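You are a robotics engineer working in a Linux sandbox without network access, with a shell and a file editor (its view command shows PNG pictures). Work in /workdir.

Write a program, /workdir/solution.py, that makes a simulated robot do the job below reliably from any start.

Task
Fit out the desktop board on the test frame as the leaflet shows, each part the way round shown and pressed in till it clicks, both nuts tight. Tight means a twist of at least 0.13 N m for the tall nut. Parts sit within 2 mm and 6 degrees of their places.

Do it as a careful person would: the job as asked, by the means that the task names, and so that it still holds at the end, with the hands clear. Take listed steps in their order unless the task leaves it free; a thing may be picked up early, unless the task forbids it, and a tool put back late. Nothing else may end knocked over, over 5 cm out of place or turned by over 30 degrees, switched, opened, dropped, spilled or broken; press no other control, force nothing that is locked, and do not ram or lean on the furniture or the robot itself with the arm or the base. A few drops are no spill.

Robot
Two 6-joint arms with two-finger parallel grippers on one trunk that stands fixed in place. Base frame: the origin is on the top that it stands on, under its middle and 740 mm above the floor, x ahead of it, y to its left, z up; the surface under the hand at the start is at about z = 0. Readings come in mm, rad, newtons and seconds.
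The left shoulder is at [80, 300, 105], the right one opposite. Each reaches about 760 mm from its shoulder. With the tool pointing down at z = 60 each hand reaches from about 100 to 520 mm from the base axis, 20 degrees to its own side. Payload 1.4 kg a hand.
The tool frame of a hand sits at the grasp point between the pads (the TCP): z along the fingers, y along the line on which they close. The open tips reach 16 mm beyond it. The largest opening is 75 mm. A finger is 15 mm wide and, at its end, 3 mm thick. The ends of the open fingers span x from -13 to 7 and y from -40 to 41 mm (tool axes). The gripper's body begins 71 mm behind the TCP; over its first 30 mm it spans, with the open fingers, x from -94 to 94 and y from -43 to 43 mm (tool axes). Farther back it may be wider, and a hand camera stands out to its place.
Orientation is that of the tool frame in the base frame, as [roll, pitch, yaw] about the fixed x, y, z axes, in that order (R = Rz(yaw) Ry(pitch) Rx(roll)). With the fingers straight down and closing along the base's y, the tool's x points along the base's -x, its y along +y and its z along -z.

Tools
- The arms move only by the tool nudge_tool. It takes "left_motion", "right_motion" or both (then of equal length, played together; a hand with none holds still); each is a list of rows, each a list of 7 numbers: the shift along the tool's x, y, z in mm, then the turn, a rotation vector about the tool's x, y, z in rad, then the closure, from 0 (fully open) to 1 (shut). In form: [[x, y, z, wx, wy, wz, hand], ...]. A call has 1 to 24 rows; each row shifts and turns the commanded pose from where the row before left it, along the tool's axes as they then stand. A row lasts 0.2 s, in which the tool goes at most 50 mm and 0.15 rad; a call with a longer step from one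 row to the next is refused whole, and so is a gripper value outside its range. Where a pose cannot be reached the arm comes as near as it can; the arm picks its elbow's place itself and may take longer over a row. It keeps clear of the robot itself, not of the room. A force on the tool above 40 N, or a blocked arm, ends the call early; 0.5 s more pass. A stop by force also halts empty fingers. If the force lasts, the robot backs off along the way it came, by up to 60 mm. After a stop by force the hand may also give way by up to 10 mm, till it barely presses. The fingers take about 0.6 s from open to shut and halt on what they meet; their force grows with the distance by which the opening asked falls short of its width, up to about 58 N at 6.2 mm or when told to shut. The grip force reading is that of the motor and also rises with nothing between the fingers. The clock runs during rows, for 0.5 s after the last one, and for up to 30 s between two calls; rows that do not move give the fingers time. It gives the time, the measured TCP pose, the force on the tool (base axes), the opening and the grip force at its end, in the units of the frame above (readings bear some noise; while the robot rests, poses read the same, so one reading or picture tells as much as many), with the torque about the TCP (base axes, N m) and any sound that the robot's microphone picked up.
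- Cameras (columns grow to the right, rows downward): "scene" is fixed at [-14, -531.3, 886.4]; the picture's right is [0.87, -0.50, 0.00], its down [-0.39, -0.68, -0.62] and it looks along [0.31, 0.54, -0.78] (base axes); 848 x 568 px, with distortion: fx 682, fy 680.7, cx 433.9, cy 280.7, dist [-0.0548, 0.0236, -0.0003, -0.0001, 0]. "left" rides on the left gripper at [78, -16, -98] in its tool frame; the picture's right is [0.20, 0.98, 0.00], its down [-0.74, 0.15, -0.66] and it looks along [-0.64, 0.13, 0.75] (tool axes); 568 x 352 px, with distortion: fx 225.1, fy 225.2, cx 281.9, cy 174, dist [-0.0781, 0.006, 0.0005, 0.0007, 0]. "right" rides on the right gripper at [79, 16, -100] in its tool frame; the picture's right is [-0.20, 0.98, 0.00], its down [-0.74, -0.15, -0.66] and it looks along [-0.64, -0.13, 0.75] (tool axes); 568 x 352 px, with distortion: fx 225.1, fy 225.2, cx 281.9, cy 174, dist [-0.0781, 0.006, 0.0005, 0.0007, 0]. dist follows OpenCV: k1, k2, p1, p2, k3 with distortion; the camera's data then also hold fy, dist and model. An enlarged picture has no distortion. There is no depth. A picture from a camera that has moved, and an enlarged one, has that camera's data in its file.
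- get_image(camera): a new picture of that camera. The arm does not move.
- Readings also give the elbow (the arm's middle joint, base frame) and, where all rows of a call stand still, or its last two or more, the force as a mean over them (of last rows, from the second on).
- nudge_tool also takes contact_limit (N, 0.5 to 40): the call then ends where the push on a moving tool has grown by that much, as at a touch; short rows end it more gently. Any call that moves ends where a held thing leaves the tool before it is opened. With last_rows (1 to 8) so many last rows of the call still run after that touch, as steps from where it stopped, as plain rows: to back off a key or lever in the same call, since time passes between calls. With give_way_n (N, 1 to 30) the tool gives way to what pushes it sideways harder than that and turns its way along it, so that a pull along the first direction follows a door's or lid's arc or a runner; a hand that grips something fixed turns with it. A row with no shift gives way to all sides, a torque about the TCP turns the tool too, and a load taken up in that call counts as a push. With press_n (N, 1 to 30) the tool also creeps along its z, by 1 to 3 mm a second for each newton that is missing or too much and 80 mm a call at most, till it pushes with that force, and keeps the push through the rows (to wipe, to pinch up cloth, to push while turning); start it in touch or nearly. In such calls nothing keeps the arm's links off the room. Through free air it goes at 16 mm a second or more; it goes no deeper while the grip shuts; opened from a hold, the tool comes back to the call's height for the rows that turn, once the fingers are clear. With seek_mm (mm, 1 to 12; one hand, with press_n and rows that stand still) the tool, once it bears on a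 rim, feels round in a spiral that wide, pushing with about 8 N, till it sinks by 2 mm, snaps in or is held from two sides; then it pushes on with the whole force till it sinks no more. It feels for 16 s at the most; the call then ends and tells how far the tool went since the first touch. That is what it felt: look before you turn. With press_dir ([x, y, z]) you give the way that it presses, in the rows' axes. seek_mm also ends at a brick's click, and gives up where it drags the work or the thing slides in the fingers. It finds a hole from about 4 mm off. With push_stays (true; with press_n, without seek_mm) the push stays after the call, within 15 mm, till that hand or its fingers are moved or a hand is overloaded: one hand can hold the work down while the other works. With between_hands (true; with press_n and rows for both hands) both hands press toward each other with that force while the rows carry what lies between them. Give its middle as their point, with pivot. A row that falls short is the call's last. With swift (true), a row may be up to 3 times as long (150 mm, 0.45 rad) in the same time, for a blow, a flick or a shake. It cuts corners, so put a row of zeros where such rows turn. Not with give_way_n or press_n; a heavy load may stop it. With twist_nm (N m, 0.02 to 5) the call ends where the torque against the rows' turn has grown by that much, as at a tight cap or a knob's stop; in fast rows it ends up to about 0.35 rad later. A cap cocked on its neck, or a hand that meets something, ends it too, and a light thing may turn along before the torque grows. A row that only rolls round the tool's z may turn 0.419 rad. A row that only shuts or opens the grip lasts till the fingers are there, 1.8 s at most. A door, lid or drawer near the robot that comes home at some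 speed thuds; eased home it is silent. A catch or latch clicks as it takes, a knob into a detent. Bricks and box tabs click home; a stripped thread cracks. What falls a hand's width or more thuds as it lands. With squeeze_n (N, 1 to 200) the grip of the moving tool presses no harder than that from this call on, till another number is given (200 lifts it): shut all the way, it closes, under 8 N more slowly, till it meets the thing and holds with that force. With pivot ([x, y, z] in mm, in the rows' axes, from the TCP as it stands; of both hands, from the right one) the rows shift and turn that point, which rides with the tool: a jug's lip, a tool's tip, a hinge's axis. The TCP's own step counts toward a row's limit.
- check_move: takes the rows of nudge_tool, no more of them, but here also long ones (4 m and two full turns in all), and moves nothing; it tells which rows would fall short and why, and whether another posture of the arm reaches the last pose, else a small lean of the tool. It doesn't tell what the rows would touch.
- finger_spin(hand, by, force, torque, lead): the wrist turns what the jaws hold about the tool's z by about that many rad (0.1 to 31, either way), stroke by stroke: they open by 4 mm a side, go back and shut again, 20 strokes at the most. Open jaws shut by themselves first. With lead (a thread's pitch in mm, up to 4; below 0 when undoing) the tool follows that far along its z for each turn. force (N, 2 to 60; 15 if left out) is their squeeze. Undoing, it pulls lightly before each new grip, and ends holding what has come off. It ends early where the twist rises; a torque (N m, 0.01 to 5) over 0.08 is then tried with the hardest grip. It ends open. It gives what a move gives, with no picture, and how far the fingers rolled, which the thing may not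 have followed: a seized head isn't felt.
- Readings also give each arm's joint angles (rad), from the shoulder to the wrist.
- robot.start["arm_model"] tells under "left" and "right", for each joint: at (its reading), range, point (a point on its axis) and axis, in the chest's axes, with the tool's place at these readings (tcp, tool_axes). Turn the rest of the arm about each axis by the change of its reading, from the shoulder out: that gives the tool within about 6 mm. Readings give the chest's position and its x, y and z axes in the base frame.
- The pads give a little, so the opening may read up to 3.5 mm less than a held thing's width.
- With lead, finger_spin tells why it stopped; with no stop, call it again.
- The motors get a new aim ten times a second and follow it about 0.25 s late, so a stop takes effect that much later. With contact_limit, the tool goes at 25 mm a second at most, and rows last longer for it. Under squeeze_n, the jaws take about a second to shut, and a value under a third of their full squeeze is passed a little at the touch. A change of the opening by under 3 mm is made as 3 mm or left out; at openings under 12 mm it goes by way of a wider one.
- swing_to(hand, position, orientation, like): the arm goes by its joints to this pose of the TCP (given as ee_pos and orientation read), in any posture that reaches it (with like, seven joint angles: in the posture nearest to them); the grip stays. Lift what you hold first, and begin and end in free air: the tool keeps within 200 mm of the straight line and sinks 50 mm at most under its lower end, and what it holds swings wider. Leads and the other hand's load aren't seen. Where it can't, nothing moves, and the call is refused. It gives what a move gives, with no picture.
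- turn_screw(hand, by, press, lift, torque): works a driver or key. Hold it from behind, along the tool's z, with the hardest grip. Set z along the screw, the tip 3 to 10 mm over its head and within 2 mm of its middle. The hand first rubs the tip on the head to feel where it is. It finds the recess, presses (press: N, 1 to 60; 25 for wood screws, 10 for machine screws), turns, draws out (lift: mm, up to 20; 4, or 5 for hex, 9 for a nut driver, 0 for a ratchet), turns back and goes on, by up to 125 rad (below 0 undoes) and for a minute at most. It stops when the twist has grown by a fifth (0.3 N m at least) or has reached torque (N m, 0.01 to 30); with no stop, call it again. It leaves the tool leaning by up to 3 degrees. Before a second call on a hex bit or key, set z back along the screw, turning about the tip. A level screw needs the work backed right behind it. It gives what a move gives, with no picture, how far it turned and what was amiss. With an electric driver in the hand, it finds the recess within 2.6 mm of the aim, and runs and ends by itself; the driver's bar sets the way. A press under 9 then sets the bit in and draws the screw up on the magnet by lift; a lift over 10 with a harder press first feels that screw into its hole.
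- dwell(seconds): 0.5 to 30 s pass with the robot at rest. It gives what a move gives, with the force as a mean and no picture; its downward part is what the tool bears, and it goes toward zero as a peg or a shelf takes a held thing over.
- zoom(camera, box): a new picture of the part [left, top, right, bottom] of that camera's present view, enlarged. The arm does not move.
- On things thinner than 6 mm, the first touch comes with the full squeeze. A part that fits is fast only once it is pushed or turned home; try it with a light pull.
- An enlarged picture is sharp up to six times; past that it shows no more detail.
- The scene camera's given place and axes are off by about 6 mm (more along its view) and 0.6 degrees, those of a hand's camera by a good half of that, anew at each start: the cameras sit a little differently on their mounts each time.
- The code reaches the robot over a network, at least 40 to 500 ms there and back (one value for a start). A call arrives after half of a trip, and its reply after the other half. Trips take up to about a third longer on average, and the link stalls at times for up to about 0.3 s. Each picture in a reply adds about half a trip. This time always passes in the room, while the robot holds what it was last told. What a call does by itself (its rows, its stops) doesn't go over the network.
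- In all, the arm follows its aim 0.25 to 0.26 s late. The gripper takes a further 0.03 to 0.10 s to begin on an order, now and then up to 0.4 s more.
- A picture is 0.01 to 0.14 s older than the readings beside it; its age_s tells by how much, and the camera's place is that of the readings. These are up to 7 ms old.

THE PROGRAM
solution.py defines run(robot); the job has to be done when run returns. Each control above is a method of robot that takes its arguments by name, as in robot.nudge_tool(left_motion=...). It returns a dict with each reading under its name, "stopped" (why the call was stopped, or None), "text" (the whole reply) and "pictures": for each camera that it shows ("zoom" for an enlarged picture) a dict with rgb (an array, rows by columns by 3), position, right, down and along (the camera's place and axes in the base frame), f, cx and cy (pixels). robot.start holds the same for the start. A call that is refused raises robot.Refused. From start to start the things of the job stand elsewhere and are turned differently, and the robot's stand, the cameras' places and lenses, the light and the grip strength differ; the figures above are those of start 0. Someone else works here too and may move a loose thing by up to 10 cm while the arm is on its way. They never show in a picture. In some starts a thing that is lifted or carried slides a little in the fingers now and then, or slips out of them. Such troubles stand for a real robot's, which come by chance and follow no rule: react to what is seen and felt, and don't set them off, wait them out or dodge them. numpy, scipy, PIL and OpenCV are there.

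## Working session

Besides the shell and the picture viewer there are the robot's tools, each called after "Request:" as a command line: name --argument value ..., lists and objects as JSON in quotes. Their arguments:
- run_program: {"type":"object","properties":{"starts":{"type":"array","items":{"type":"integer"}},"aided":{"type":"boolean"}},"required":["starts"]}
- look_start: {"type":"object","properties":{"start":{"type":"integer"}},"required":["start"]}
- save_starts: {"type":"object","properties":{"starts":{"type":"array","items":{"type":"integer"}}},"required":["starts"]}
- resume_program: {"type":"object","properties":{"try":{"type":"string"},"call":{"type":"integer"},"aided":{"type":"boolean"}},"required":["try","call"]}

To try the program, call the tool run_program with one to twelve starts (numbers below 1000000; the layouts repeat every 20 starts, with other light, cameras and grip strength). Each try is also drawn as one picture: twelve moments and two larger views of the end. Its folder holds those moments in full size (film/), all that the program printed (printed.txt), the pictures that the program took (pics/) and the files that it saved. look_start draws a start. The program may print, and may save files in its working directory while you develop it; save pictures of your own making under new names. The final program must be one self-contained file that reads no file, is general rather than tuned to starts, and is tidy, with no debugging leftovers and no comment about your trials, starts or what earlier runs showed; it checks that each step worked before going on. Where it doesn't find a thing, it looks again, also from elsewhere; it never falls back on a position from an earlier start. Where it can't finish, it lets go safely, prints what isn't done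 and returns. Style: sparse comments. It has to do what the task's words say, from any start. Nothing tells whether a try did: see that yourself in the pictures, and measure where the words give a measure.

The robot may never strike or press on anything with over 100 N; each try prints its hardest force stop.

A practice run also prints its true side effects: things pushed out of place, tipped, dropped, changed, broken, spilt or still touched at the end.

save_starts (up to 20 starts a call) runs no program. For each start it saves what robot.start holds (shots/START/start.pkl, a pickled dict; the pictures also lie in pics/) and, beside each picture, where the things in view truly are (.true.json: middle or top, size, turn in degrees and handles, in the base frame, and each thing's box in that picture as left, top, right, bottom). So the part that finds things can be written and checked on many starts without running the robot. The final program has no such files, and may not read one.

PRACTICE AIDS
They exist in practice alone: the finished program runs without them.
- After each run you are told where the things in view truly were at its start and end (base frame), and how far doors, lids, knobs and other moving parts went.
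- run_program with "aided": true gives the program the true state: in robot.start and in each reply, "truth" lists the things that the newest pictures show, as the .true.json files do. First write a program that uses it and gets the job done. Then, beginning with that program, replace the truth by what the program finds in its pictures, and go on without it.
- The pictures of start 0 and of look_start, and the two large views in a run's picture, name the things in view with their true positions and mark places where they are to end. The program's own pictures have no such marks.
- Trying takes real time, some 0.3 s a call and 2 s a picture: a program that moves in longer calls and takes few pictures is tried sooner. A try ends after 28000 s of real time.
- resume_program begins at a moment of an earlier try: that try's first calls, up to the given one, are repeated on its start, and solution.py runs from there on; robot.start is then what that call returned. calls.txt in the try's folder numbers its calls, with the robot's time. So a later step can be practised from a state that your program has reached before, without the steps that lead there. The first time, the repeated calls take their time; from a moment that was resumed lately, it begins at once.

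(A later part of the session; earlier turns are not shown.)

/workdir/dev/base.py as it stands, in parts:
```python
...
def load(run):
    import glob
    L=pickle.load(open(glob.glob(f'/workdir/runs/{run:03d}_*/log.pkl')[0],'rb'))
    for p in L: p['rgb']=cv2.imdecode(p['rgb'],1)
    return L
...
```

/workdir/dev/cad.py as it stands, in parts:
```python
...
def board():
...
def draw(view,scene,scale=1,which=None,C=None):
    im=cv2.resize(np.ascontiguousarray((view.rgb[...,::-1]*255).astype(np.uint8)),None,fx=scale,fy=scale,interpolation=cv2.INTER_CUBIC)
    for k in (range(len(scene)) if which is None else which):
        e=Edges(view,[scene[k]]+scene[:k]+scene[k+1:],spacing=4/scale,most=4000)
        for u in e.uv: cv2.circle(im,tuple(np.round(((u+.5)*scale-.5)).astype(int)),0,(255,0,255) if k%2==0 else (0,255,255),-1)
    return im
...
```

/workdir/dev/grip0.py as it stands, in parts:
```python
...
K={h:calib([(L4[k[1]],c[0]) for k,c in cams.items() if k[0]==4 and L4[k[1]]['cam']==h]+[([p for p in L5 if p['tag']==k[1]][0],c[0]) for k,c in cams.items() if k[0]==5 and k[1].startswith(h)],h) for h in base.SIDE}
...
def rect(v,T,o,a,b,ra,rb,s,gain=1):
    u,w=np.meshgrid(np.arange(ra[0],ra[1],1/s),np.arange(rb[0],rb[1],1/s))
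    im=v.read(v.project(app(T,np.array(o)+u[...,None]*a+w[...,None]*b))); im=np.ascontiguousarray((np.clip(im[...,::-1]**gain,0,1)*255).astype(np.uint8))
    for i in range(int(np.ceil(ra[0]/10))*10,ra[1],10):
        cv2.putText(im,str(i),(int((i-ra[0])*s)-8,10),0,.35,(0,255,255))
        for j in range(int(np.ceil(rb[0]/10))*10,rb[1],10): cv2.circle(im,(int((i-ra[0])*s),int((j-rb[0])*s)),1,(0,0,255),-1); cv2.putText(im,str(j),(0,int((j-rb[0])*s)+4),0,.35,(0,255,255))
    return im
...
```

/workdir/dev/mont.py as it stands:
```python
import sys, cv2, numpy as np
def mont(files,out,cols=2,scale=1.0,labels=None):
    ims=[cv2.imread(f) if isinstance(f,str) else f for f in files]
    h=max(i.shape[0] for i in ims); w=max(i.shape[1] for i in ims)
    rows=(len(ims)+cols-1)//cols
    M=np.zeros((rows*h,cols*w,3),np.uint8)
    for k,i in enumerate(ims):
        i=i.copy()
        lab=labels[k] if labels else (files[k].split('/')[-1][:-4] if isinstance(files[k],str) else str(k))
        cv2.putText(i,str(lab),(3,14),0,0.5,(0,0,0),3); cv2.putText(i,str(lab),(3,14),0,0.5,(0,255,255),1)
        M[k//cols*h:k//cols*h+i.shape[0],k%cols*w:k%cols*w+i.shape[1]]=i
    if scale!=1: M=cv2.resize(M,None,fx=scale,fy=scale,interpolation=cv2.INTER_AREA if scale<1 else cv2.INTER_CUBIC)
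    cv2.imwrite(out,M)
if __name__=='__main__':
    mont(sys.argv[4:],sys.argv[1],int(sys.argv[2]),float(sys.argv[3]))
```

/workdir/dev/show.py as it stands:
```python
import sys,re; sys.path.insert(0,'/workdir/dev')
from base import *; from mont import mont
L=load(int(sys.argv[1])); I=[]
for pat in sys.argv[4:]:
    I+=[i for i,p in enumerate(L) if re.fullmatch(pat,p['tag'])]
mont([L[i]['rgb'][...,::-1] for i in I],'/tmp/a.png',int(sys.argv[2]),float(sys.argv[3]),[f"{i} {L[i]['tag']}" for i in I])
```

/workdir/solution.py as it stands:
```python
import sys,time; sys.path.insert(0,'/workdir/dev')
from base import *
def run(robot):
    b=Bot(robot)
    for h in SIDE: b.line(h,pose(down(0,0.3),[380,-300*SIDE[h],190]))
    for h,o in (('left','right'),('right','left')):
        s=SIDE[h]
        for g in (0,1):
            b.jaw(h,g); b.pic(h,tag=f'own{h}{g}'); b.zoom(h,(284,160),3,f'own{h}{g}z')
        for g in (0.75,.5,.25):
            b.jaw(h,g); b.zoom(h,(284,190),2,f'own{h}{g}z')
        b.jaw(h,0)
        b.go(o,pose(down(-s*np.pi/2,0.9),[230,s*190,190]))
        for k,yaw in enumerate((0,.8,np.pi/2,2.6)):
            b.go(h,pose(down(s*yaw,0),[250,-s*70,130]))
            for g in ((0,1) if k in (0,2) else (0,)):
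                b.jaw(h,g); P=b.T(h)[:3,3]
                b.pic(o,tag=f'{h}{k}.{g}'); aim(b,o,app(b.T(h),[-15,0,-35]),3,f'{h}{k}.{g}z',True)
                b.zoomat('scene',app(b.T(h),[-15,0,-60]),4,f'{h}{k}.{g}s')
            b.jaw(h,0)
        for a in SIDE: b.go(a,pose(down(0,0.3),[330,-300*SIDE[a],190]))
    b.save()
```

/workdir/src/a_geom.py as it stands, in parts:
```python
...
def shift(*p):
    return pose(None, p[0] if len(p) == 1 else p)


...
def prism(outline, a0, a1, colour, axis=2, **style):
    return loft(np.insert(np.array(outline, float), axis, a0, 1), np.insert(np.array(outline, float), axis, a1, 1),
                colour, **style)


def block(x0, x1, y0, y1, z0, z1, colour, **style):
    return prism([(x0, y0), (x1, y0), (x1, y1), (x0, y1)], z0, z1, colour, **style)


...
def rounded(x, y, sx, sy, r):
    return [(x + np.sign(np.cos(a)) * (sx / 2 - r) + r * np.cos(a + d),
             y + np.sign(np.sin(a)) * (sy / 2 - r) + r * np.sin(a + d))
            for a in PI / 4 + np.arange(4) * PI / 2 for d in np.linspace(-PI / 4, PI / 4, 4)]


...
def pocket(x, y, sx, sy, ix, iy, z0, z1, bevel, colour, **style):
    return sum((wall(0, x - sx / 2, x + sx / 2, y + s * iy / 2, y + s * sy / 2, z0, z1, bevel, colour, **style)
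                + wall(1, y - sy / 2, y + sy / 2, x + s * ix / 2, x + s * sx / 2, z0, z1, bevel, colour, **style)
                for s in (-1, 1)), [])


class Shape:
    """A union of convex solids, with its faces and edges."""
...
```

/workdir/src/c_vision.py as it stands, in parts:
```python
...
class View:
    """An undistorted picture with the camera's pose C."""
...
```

```bash
cd /workdir; python3 -c "
import sys; sys.path.insert(0,'dev')
import base
L=base.load(5)
print(' '.join(f'{i}:{p[\"tag\"]}' for i,p in enumerate(L) if p['tag'].split('.')[0][-1]!='0'))
"; ls runs runs/005*; sed -n 1,60p runs/005*/solution.py 2>/dev/null
```

```text
45:left1.0 46:left1.0 47:left1.0.0 48:left1.0.1 49:left1.0.2 50:left1.0.3 51:left1.1 52:left1.1 53:left1.1.0 54:left1.1.1 55:left1.1.2 56:left1.1.3 57:left1.2 58:left1.2 59:left1.2.0 60:left1.2.1 61:left1.2.2 62:left1.2.3 63:left1.3 64:left1.3 65:left1.3.0 66:left1.3.1 67:left1.3.2 68:left1.3.3 69:left1.4 70:left1.4 71:left1.4.0 72:left1.4.1 73:left1.4.2 74:left1.4.3 75:left2.0 76:left2.0 77:left2.0.0 78:left2.0.1 79:left2.1 80:left2.1 81:left2.1.0 82:left2.1.1 83:left2.2 84:left2.2 85:left2.2.0 86:left2.2.1 87:left2.3 88:left2.3 89:left2.3.0 90:left2.3.1 91:left3.0 92:left3.0 93:left3.0.0 94:left3.0.1 95:left3.1 96:left3.1 97:left3.1.0 98:left3.1.1 99:left3.2 100:left3.2 101:left3.2.0 102:left3.2.1 103:left3.3 104:left3.3 105:left3.3.1 106:left3.4 107:left3.4 108:left3.4.0 109:left3.4.1 152:right1.0 153:right1.0 154:right1.0.0 155:right1.0.2 156:right1.0.3 157:right1.1 158:right1.1 159:right1.1.0 160:right1.1.2 161:right1.1.3 162:right1.2 163:right1.2 164:right1.2.0 165:right1.2.1 166:right1.2.2 167:right1.2.3 168:right1.3 169:right1.3 170:right1.3.0 171:right1.3.1 172:right1.3.2 173:right1.3.3 174:right1.4 175:right1.4 176:right1.4.0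 177:right1.4.1 178:right1.4.2 179:right1.4.3 180:right1.5 181:right1.5 182:right1.5.0 183:right1.5.1 184:right1.5.2 185:right1.5.3 186:right1.6 187:right1.6 188:right1.6.0 189:right1.6.1 190:right1.6.2 191:right1.6.3 192:right2.0 193:right2.0 194:right2.0.0 195:right2.0.1 196:right2.0.3 197:right2.0.4 198:right2.1 199:right2.1 200:right2.1.0 201:right2.1.1 202:right2.1.3 203:right2.1.4 204:right2.2 205:right2.2 206:right2.2.0 207:right2.2.1 208:right2.2.3 209:right2.2.4 210:right2.3 211:right2.3 212:right2.3.0 213:right2.3.1 214:right2.3.2 215:right2.3.3 216:right2.3.4 217:right2.4 218:right2.4 219:right2.4.0 220:right2.4.2 221:right2.4.3 222:right2.4.4 223:right2.5 224:right2.5 225:right2.5.0 226:right2.5.2 227:right2.5.4
runs:
002_start0
003_start0
004_start0
005_start0
006_start0

runs/005_start0:
calls.txt
film
film.png
log.pkl
pics
printed.txt
solution.py
import sys,time; sys.path.insert(0,'/workdir/dev')
from base import *
def run(robot):
    b=Bot(robot); B=np.array([355,0,32.]); t=time.time()
    rng=np.random.default_rng(1)
    G={'left':[(B+[20,40,0],5,[((8,-16,3),4.5),((67,26,6),6),((37,93,6),6),((35,68,6),5),((-20,68,6),5),((-58,52,8),5),((8,24,10),6)],B),
               (np.array([240,230,15.]),5,[((260,175,18),5),((234,278,15),5),((206,213,14),5),((260,250,15),5)],None),
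               (np.array([345,250,20.]),4,[((345,200,25),4),((345,300,25),4)],None),
               (np.array([427,275,20.]),5,[((437,224,25),3),((417,329,16),4)],None)],
       'right':[(B+[20,-50,0],5,[((8,-16,3),4.5),((67,-36,6),6),((30,-90,8),4),((-58,-88,8),5),((-58,-30,4),5),((67,26,6),6),((8,-56,10),6)],B),
               (np.array([415,-300,20.]),7,[((413,-250,36),3.5),((439,-353,14),4),((387,-282,14),6),((420,-315,14),4)],None),
               (np.array([310,-240,20.]),6,[((298,-250,18),3),((298,-170,18),3),((285,-315,32),4),((380,-160,15),3),((300,-245,15),6)],None)]}
    for h in ('left','right'):
        s=SIDE[h]
        b.line(h,pose(down(0,0.3),[400,-300*s,170]))
        for g,(P,n,tg,o) in enumerate(G[h]):
            for k,T in enumerate(views(b,h,P,n,rng)):
                safego(b,h,T); tag=f'{h}{g}.{k}'
                b.pic(h,tag=tag); aim(b,h,P,1.7,tag,True)
                for j,(X,z) in enumerate(tg): aim(b,h,np.array(X)+(0 if o is None else o),z,tag+f'.{j}',True)
        safego(b,h,pose(down(0,0.3),[330,-380*s,200]))
        print(h,time.time()-t)
    b.save(); print(time.time()-t)
```

```bash
cd /workdir; rm -f /tmp/a.png; python3 dev/show.py 5 4 0.7 'left1\.[0134]\.[012]' 
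```

```text
(no output)
```

View /tmp/a.png

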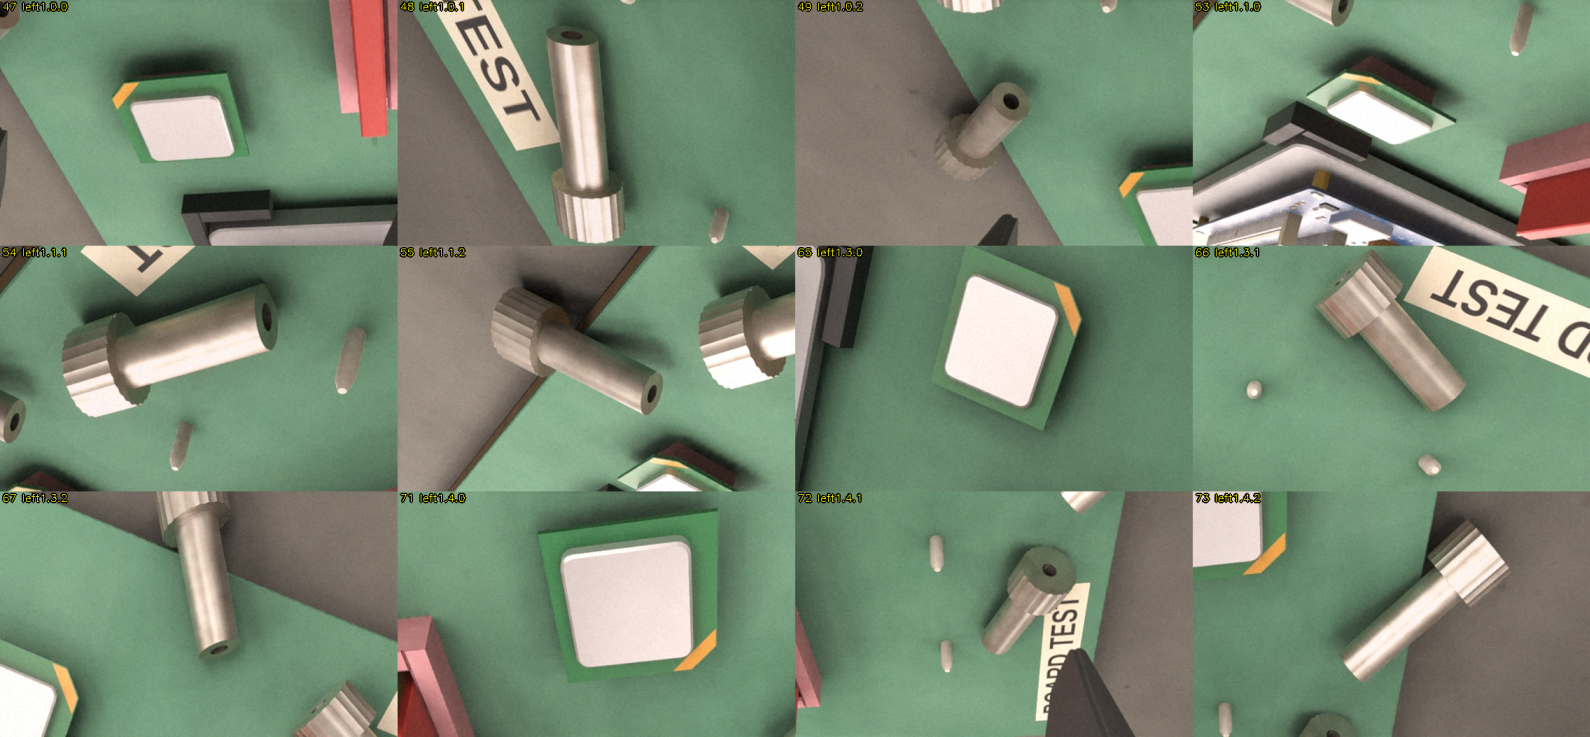

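```bash
cd /workdir; rm -f /tmp/a.png; python3 dev/show.py 5 4 0.7 'left2\.[0123]\.[01]' 'left3\.[0124]\.[01]' 
```

```text
(no output)
```

View /tmp/a.png

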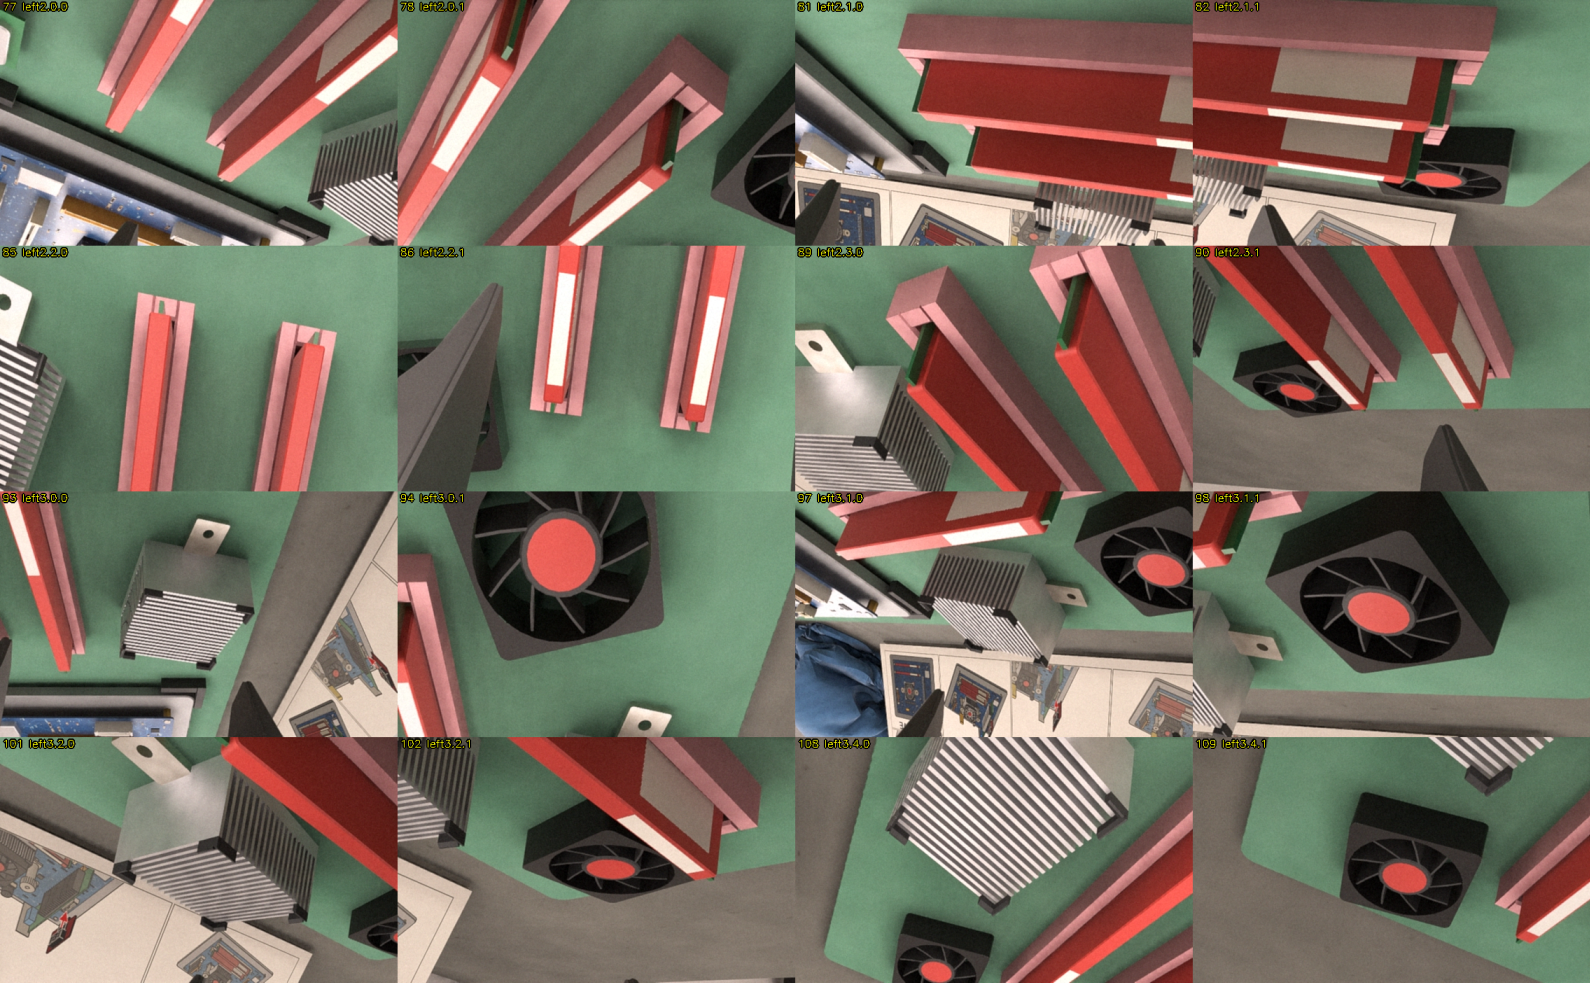

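```bash
cd /workdir; rm -f /tmp/a.png; python3 dev/show.py 5 4 0.7 'right1\.[2356]\.[012]' 'right2\.[0134]\.[0124]' 
```

```text
(no output)
```

View /tmp/a.png

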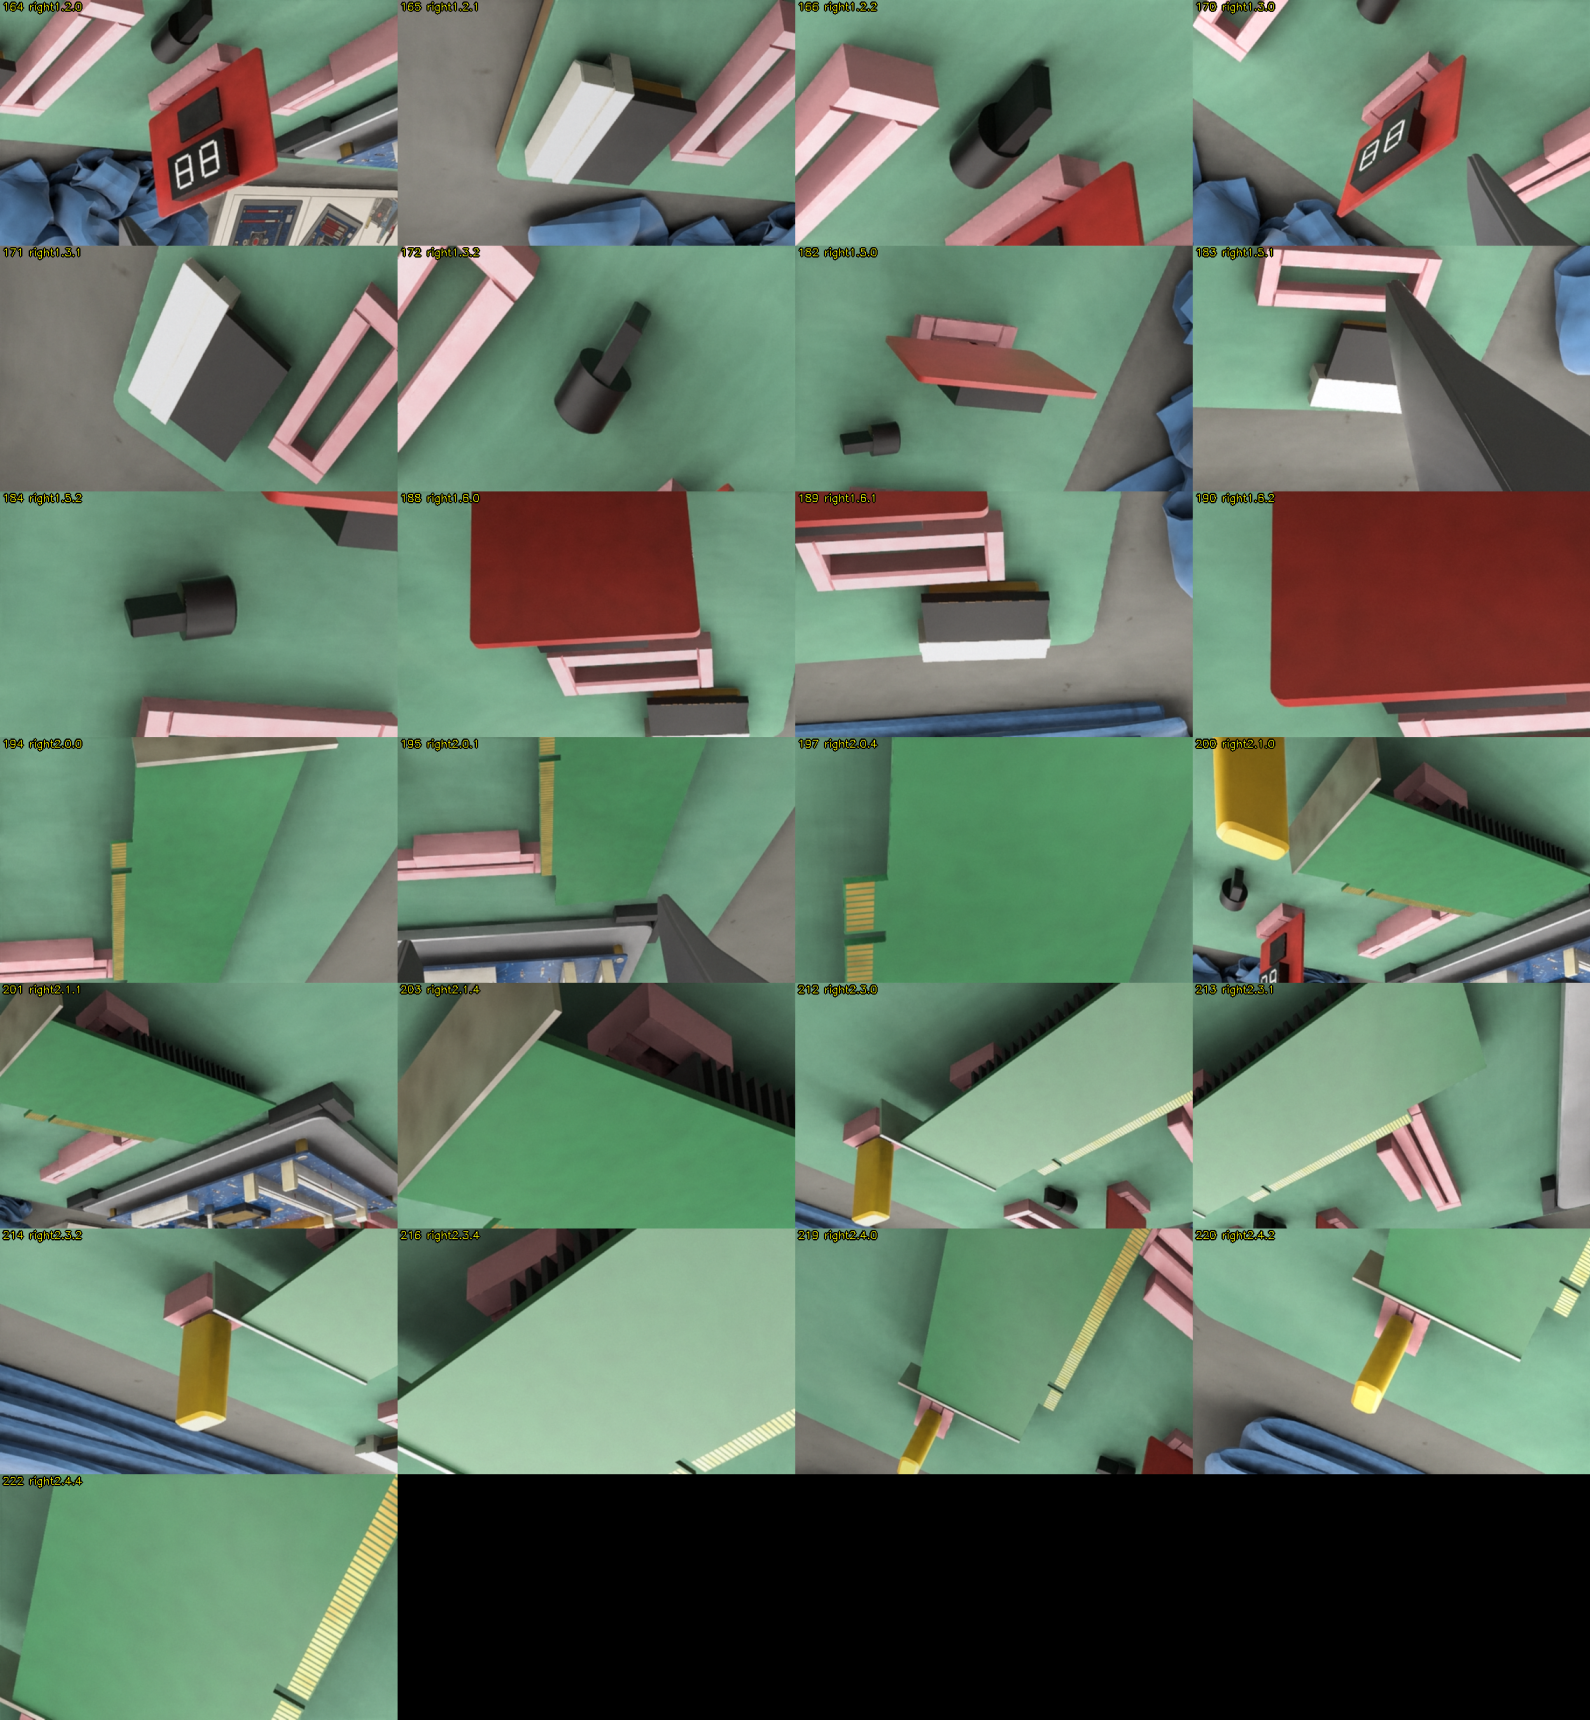

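```bash
cd /workdir
cat > dev/r1.py <<'E'
from grip0 import *
def V(i): p=L5[i]; return View(p,K[p['cam']](p['q'][p['cam']]))
if __name__=='__main__':
    for i,p in enumerate(L5):
        if 'dist' in p and p['tag'].split('.')[0][-1]!='0': print(i,p['tag'],(V(i).C[:3,3]-[355,0,0]).round(0),end='; ')
    B=shift(355,0,0); out=[]
    for i,z,ra,rb in ((153,17,(-20,130),(-390,-200)),(193,17,(-130,80),(-330,-110)),(46,12,(-160,0),(140,330)),(76,17,(-70,130),(160,380))):
        out.append(rect(V(i),B,[0,0,z],EX,EY,ra,rb,3))
    mont(out,'/tmp/a.png',2)
E
rm -f /tmp/a.png; PYTHONPATH=dev python3 dev/r1.py
```

```text
Traceback (most recent call last):
  File "/workdir/dev/r1.py", line 1, in <module>
    from grip0 import *
  File "/workdir/dev/grip0.py", line 2, in <module>
    import base,pickle
  File "/workdir/dev/base.py", line 1, in <module>
    import numpy as np, cv2, pickle
ModuleNotFoundError: No module named 'cv2'
```

View /tmp/a.png

```text
The path /tmp/a.png does not exist. Please provide a valid path.
```

```bash
cd /workdir; echo $PYTHONPATH; rm -f /tmp/a.png; python3 dev/r1.py
```

```text
left off [ 0.    0.25  0.5   1.45 -0.22  3.07] cam [  0.52   0.87 -11.05] base [ 8.08  5.56 -3.59] [ 0.61 -0.44 -0.12] rms [0.44 0.45 0.61 0.08 0.21 0.11]
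right off [-0.27 -0.4   0.06  1.27 -0.35 -0.35] cam [-1.91  4.18  1.02] base [ 3.94 -1.26 -5.02] [-0.55  0.12  0.1 ] rms [0.29 0.44 0.43 0.13 0.15 0.09]
45 left1.0 [-30. 351. 181.]; 51 left1.1 [-188.  406.  117.]; 57 left1.2 [-227.  293.  176.]; 63 left1.3 [-118.  239.  243.]; 69 left1.4 [-102.   72.  174.]; 75 left2.0 [-59. 423. 159.]; 79 left2.1 [-210.  298.  115.]; 83 left2.2 [ -1. 244. 246.]; 87 left2.3 [-107.   91.  144.]; 91 left3.0 [ 64. 419. 182.]; 95 left3.1 [-67. 415. 124.]; 99 left3.2 [-68. 148. 115.]; 103 left3.3 [ 90. 267. 228.]; 106 left3.4 [111. 133. 176.]; 152 right1.0 [  68. -431.  170.]; 157 right1.1 [  71. -293.  227.]; 162 right1.2 [ -77. -428.  120.]; 168 right1.3 [ -43. -330.  194.]; 174 right1.4 [-109. -215.  132.]; 180 right1.5 [ -19. -222.  210.]; 186 right1.6 [  83. -152.  160.]; 192 right2.0 [  -4. -351.  174.]; 198 right2.1 [-177. -361.  129.]; 204 right2.2 [-173. -247.  194.]; 210 right2.3 [-178. -136.  135.]; 217 right2.4 [ -54. -110.  190.]; 223 right2.5 [ -55. -238.  226.]; 
```

View /tmp/a.png

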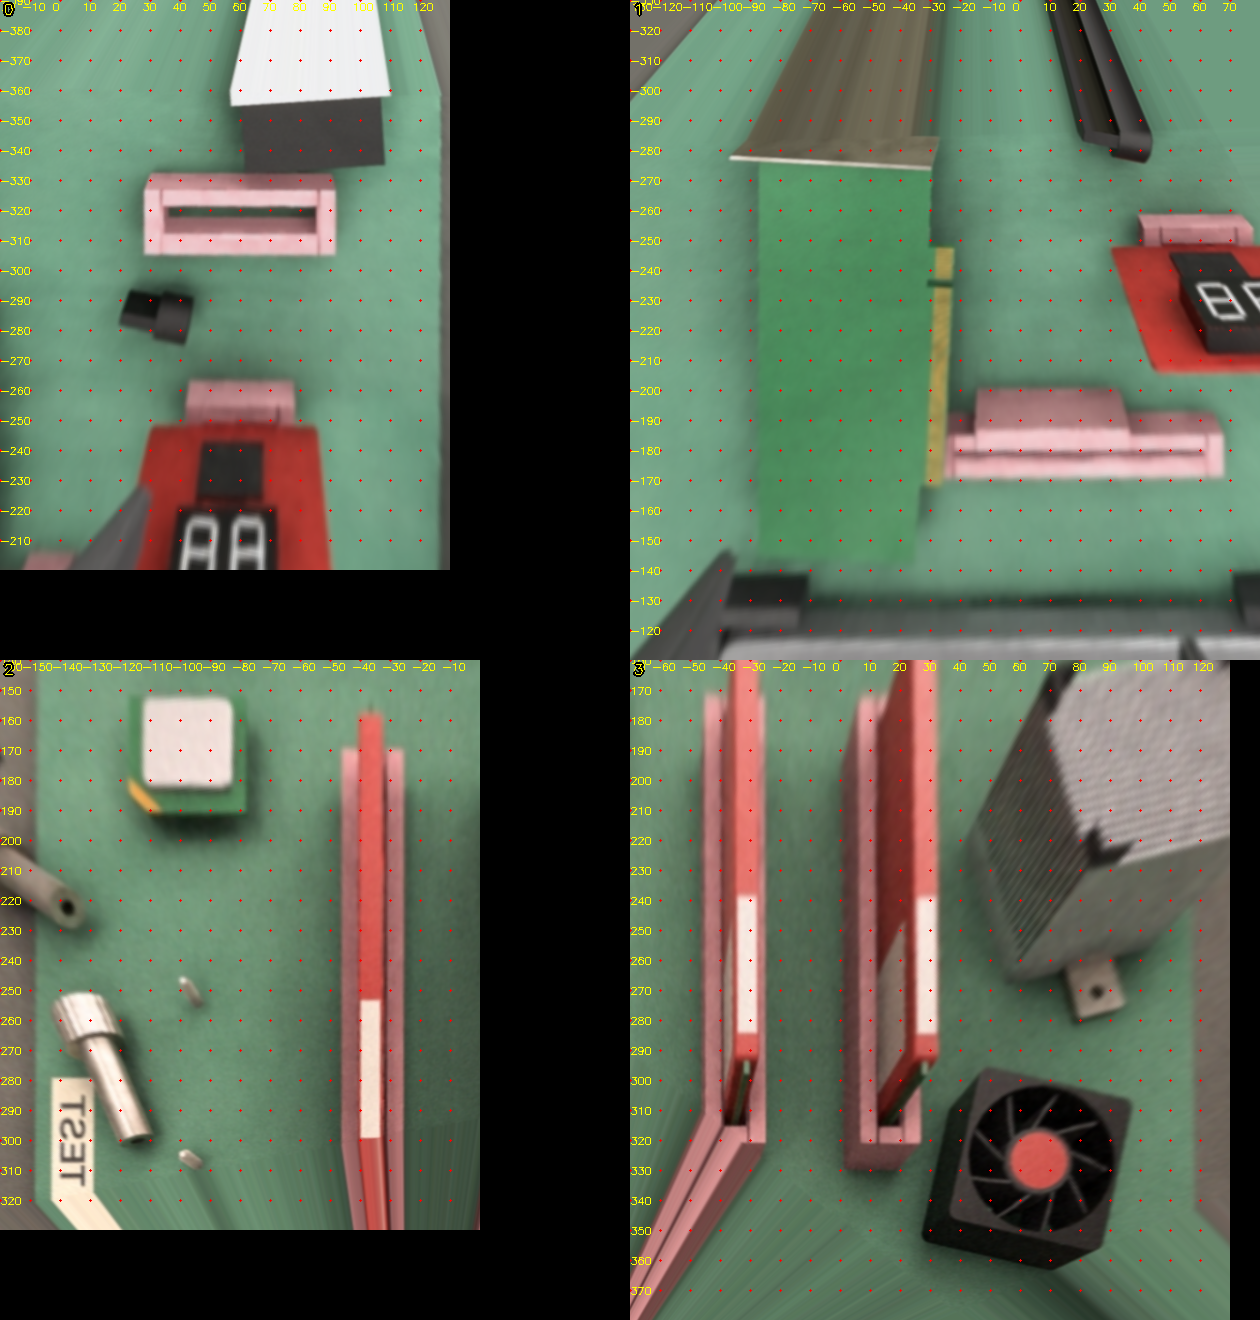

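```bash
cd /workdir; cat > dev/cad2.py <<'E'
PALE=(.72,.7,.66)
def slab(outline,y0,y1,c,**k): return prism(outline,y0,y1,c,1,**k)
def bench():
    x,a,b,r,z=P('mat',x=-10,sx=280,sy=760,r=10,z=-21.6); z0,=P('mat',z0=-29.6)
    S=prism(rounded(x,0,a,b,r),z0,z,BROWN,top=MAT,round_=True)
    a,b,h=P('frame',sx=216,sy=252,z=-18); S+=box(0,0,a,b,z,h,DARK)
    a,b,t,l,h=P('corner',x=110,y=128,t=8,l=38,z=-10)
    for u in(-1,1):
        for v in(-1,1): S+=block(u*(a-l),u*a,v*(b-t),v*b,z,h,BLACK,top=DARK)+block(u*(a-t),u*a,v*(b-l),v*b,z,h,BLACK,top=DARK)
    for n,v in (('hm1',(15,250,19,146,8,134,-4)),('hm2',(-35,250,19,146,8,134,-4)),('hg',(20,-180,92,13,80,2,-14)),('ht',(60,-250,36,13,25,2,-14)),('hp',(60,-315,63,21,51,9.5,-12)),('hb',(-70,-315,17,25,5,13,-10)),('hz',(-70,-250,17,22,5,10,-12))):
        x,y,a,b,i,j,h=P(n,**dict(zip('x y sx sy ix iy z'.split(),v))); S+=pocket(x,y,a,b,i,j,z,h,.8,PINK)
    x,y,a,b,h=P('hr',x=10,y=-189,sx=50,sy=6,z=-9); S+=box(x,y,a,b,z,h,PINK)
    x,y,a,h=P('hc',x=-95,y=175,s=26,z=-13.6); S+=box(x,y,a,a,z,h,PINK)
    x,y1,y2,d,h=P('peg',x=-95,y1=255,y2=310,d=3.8,z=-10)
    for y in(y1,y2): S+=rod(x,y,d,z,h,STEEL,12)
    x,y,a,b=P('label',x=-136,y=322,sx=14,sy=80); S+=box(x,y,a,b,z,z+.05,CREAM)
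    return S
def cpu():
    a,t,c,o,l,r,h=P('Cpu',s=37.5,t=1.2,cut=6,o=10,lid=29,r=3,h=4); a/=2
    return (prism([(-a,-a),(a,-a),(a,a),(c-a,a),(-a,a-c)],0,t,GREEN)+prism([(c-a,a),(-a,a-c),(-a,a-o),(o-a,a)],t,t+.05,ORANGE)
            +prism(rounded(0,0,l,l,r),t,h,WHITE,round_=True))
def cooler():
    a,b,h,w,l,z0,z1,d=P('Cool',sx=52,sy=52,h=30,tw=16,tl=47,t0=1,t1=3,hole=5)
    S=box(0,0,a,b,0,h,STEEL)+box(0,0,w,2*l,z0,z1,PALE,top=WHITE)
    o,t,cl,c0,c1=P('Cool',o=27,ct=1.8,cl=8,c0=29,c1=34)
    for u in(-1,1):
        S+=rod(0,u*40,d,z1,z1+.05,DARK,12)
        for v in(-1,1): S+=block(u*(o-cl),u*o,v*(o-t),v*o,c0,c1,DARK)+block(u*(o-t),u*o,v*(o-cl),v*o,c0,c1,DARK)
    return S
def nut():
    d,D,a,h,o=P('Nut',d=11,D=17,a=32,h=44,hole=4.2)
    return rod(0,0,d,0,a,STEEL)+rod(0,0,D,a,h,STEEL)+rod(0,0,o,-.05,h+.05,BLACK,12)
def fan():
    a,r,h,D,d=P('Fan',s=50,r=4,h=15,D=47,d=17)
    return prism(rounded(0,0,a,a,r),0,h,BLACK,top=DARK,round_=True)+rod(0,0,D,h,h+.03,BLACK,28)+rod(0,0,d,h,h+.06,RED)
def memory():
    t,l,h,w,L,z0,z1=P('Mem',t=1.3,l=133,h=31,w=7,L=127,z0=8,z1=32)
    y0,y1,a,s0,s1,sy0,sy1=P('Mem',y0=16,y1=58,lw=6,s0=14,s1=29,sy0=16,sy1=56)
    return box(0,0,t,l,0,h,GREEN)+box(0,0,w,L,z0,z1,RED)+block(-a/2,a/2,y0,y1,z1,z1+.05,WHITE)+block(-w/2-.05,w/2+.05,sy0,sy1,s0,s1,WHITE)
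def power():
    a,b,h,c,d,h2,e,f,f0,h3=P('Pow',px=50.6,py=8.8,ph=10,cx=52,cy=11,ch=16,bx=46,b1=5.5,b0=2,bh=38)
    g,g0,g1,g2=P('Pow',ox=38,oy=5,o0=18,o1=36)
    return box(0,0,a,b,0,h,WHITE)+box(0,0,c,d,h,h2,WHITE)+block(-e/2,e/2,-f,-f0,h2,h3,DARK)+block(-g/2,g/2,-f0,g0,g1,g2,ORANGE)
def beeper():
    a,b,h,d,H=P('Beep',sx=4.2,sy=9.6,h=12,d=12,H=23)
    return box(0,0,a,b,0,h,BLACK)+rod(0,0,d,h,H,BLACK)
def boot():
    a,b,h,c,d,H,r=P('Boot',px=4.5,py=12,h=12,sx=9,sy=18,H=48,r=2.5)
    return box(0,0,a,b,0,h,STEEL)+prism(rounded(0,0,c,d,r),h,H,YELLOW,round_=True)
def tester():
    t,l,h,x0,x1,H=P('Test',t=1.6,l=24,h=9,x0=-30,x1=26,H=56)
    a,b,c,d,e=P('Test',dx0=-18,dx1=12,dz0=32,dz1=52,dy=7); f,g,i,j,k=P('Test',cx0=-11,cx1=5,cz0=13,cz1=28,cy=2.5)
    return box(0,0,l,t,0,h,GOLD)+slab(rounded((x0+x1)/2,(h+H)/2,x1-x0,H-h,2),-t/2,t/2,RED,round_=True)+block(a,b,-e,-t/2,c,d,BLACK)+block(f,g,-k,-t/2,i,j,BLACK)
def graphics():
    t,l,h,g,x0,x1,H=P('Gfx',t=1.6,l=84,h=9,g=7,x0=-70,x1=70,H=62)
    a,b,c,d,e=P('Gfx',sx0=-55,sx1=25,sz0=16,sz1=56,sy=12); y0,y1,z0,z1,w=P('Gfx',y0=-14,y1=3,z0=8,z1=68,w=1)
    return box(0,0,l,t,0,g,GOLD)+box(0,0,l,t,g,h,GREEN)+block(x0,x1,-t/2,t/2,h,H,GREEN)+block(a,b,-e,-t/2,c,d,BLACK)+block(x1,x1+w,y0,y1,z0,z1,PALE)
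E
cat > dev/r2.py <<'E'
from r1 import *
B=shift(355,0,29.6); S=Shape(bench()); SB=Shape(board())
out=[]
for i in (46,76,181,205,211,187):
    out.append(draw(V(i),[(S,B),(SB,B)],1.4,[0]))
mont(out,'/tmp/a.png',2)
E
rm -f /tmp/a.png; python3 dev/r2.py
```

```text
left off [ 0.    0.25  0.5   1.45 -0.22  3.07] cam [  0.52   0.87 -11.05] base [ 8.08  5.56 -3.59] [ 0.61 -0.44 -0.12] rms [0.44 0.45 0.61 0.08 0.21 0.11]
right off [-0.27 -0.4   0.06  1.27 -0.35 -0.35] cam [-1.91  4.18  1.02] base [ 3.94 -1.26 -5.02] [-0.55  0.12  0.1 ] rms [0.29 0.44 0.43 0.13 0.15 0.09]
```

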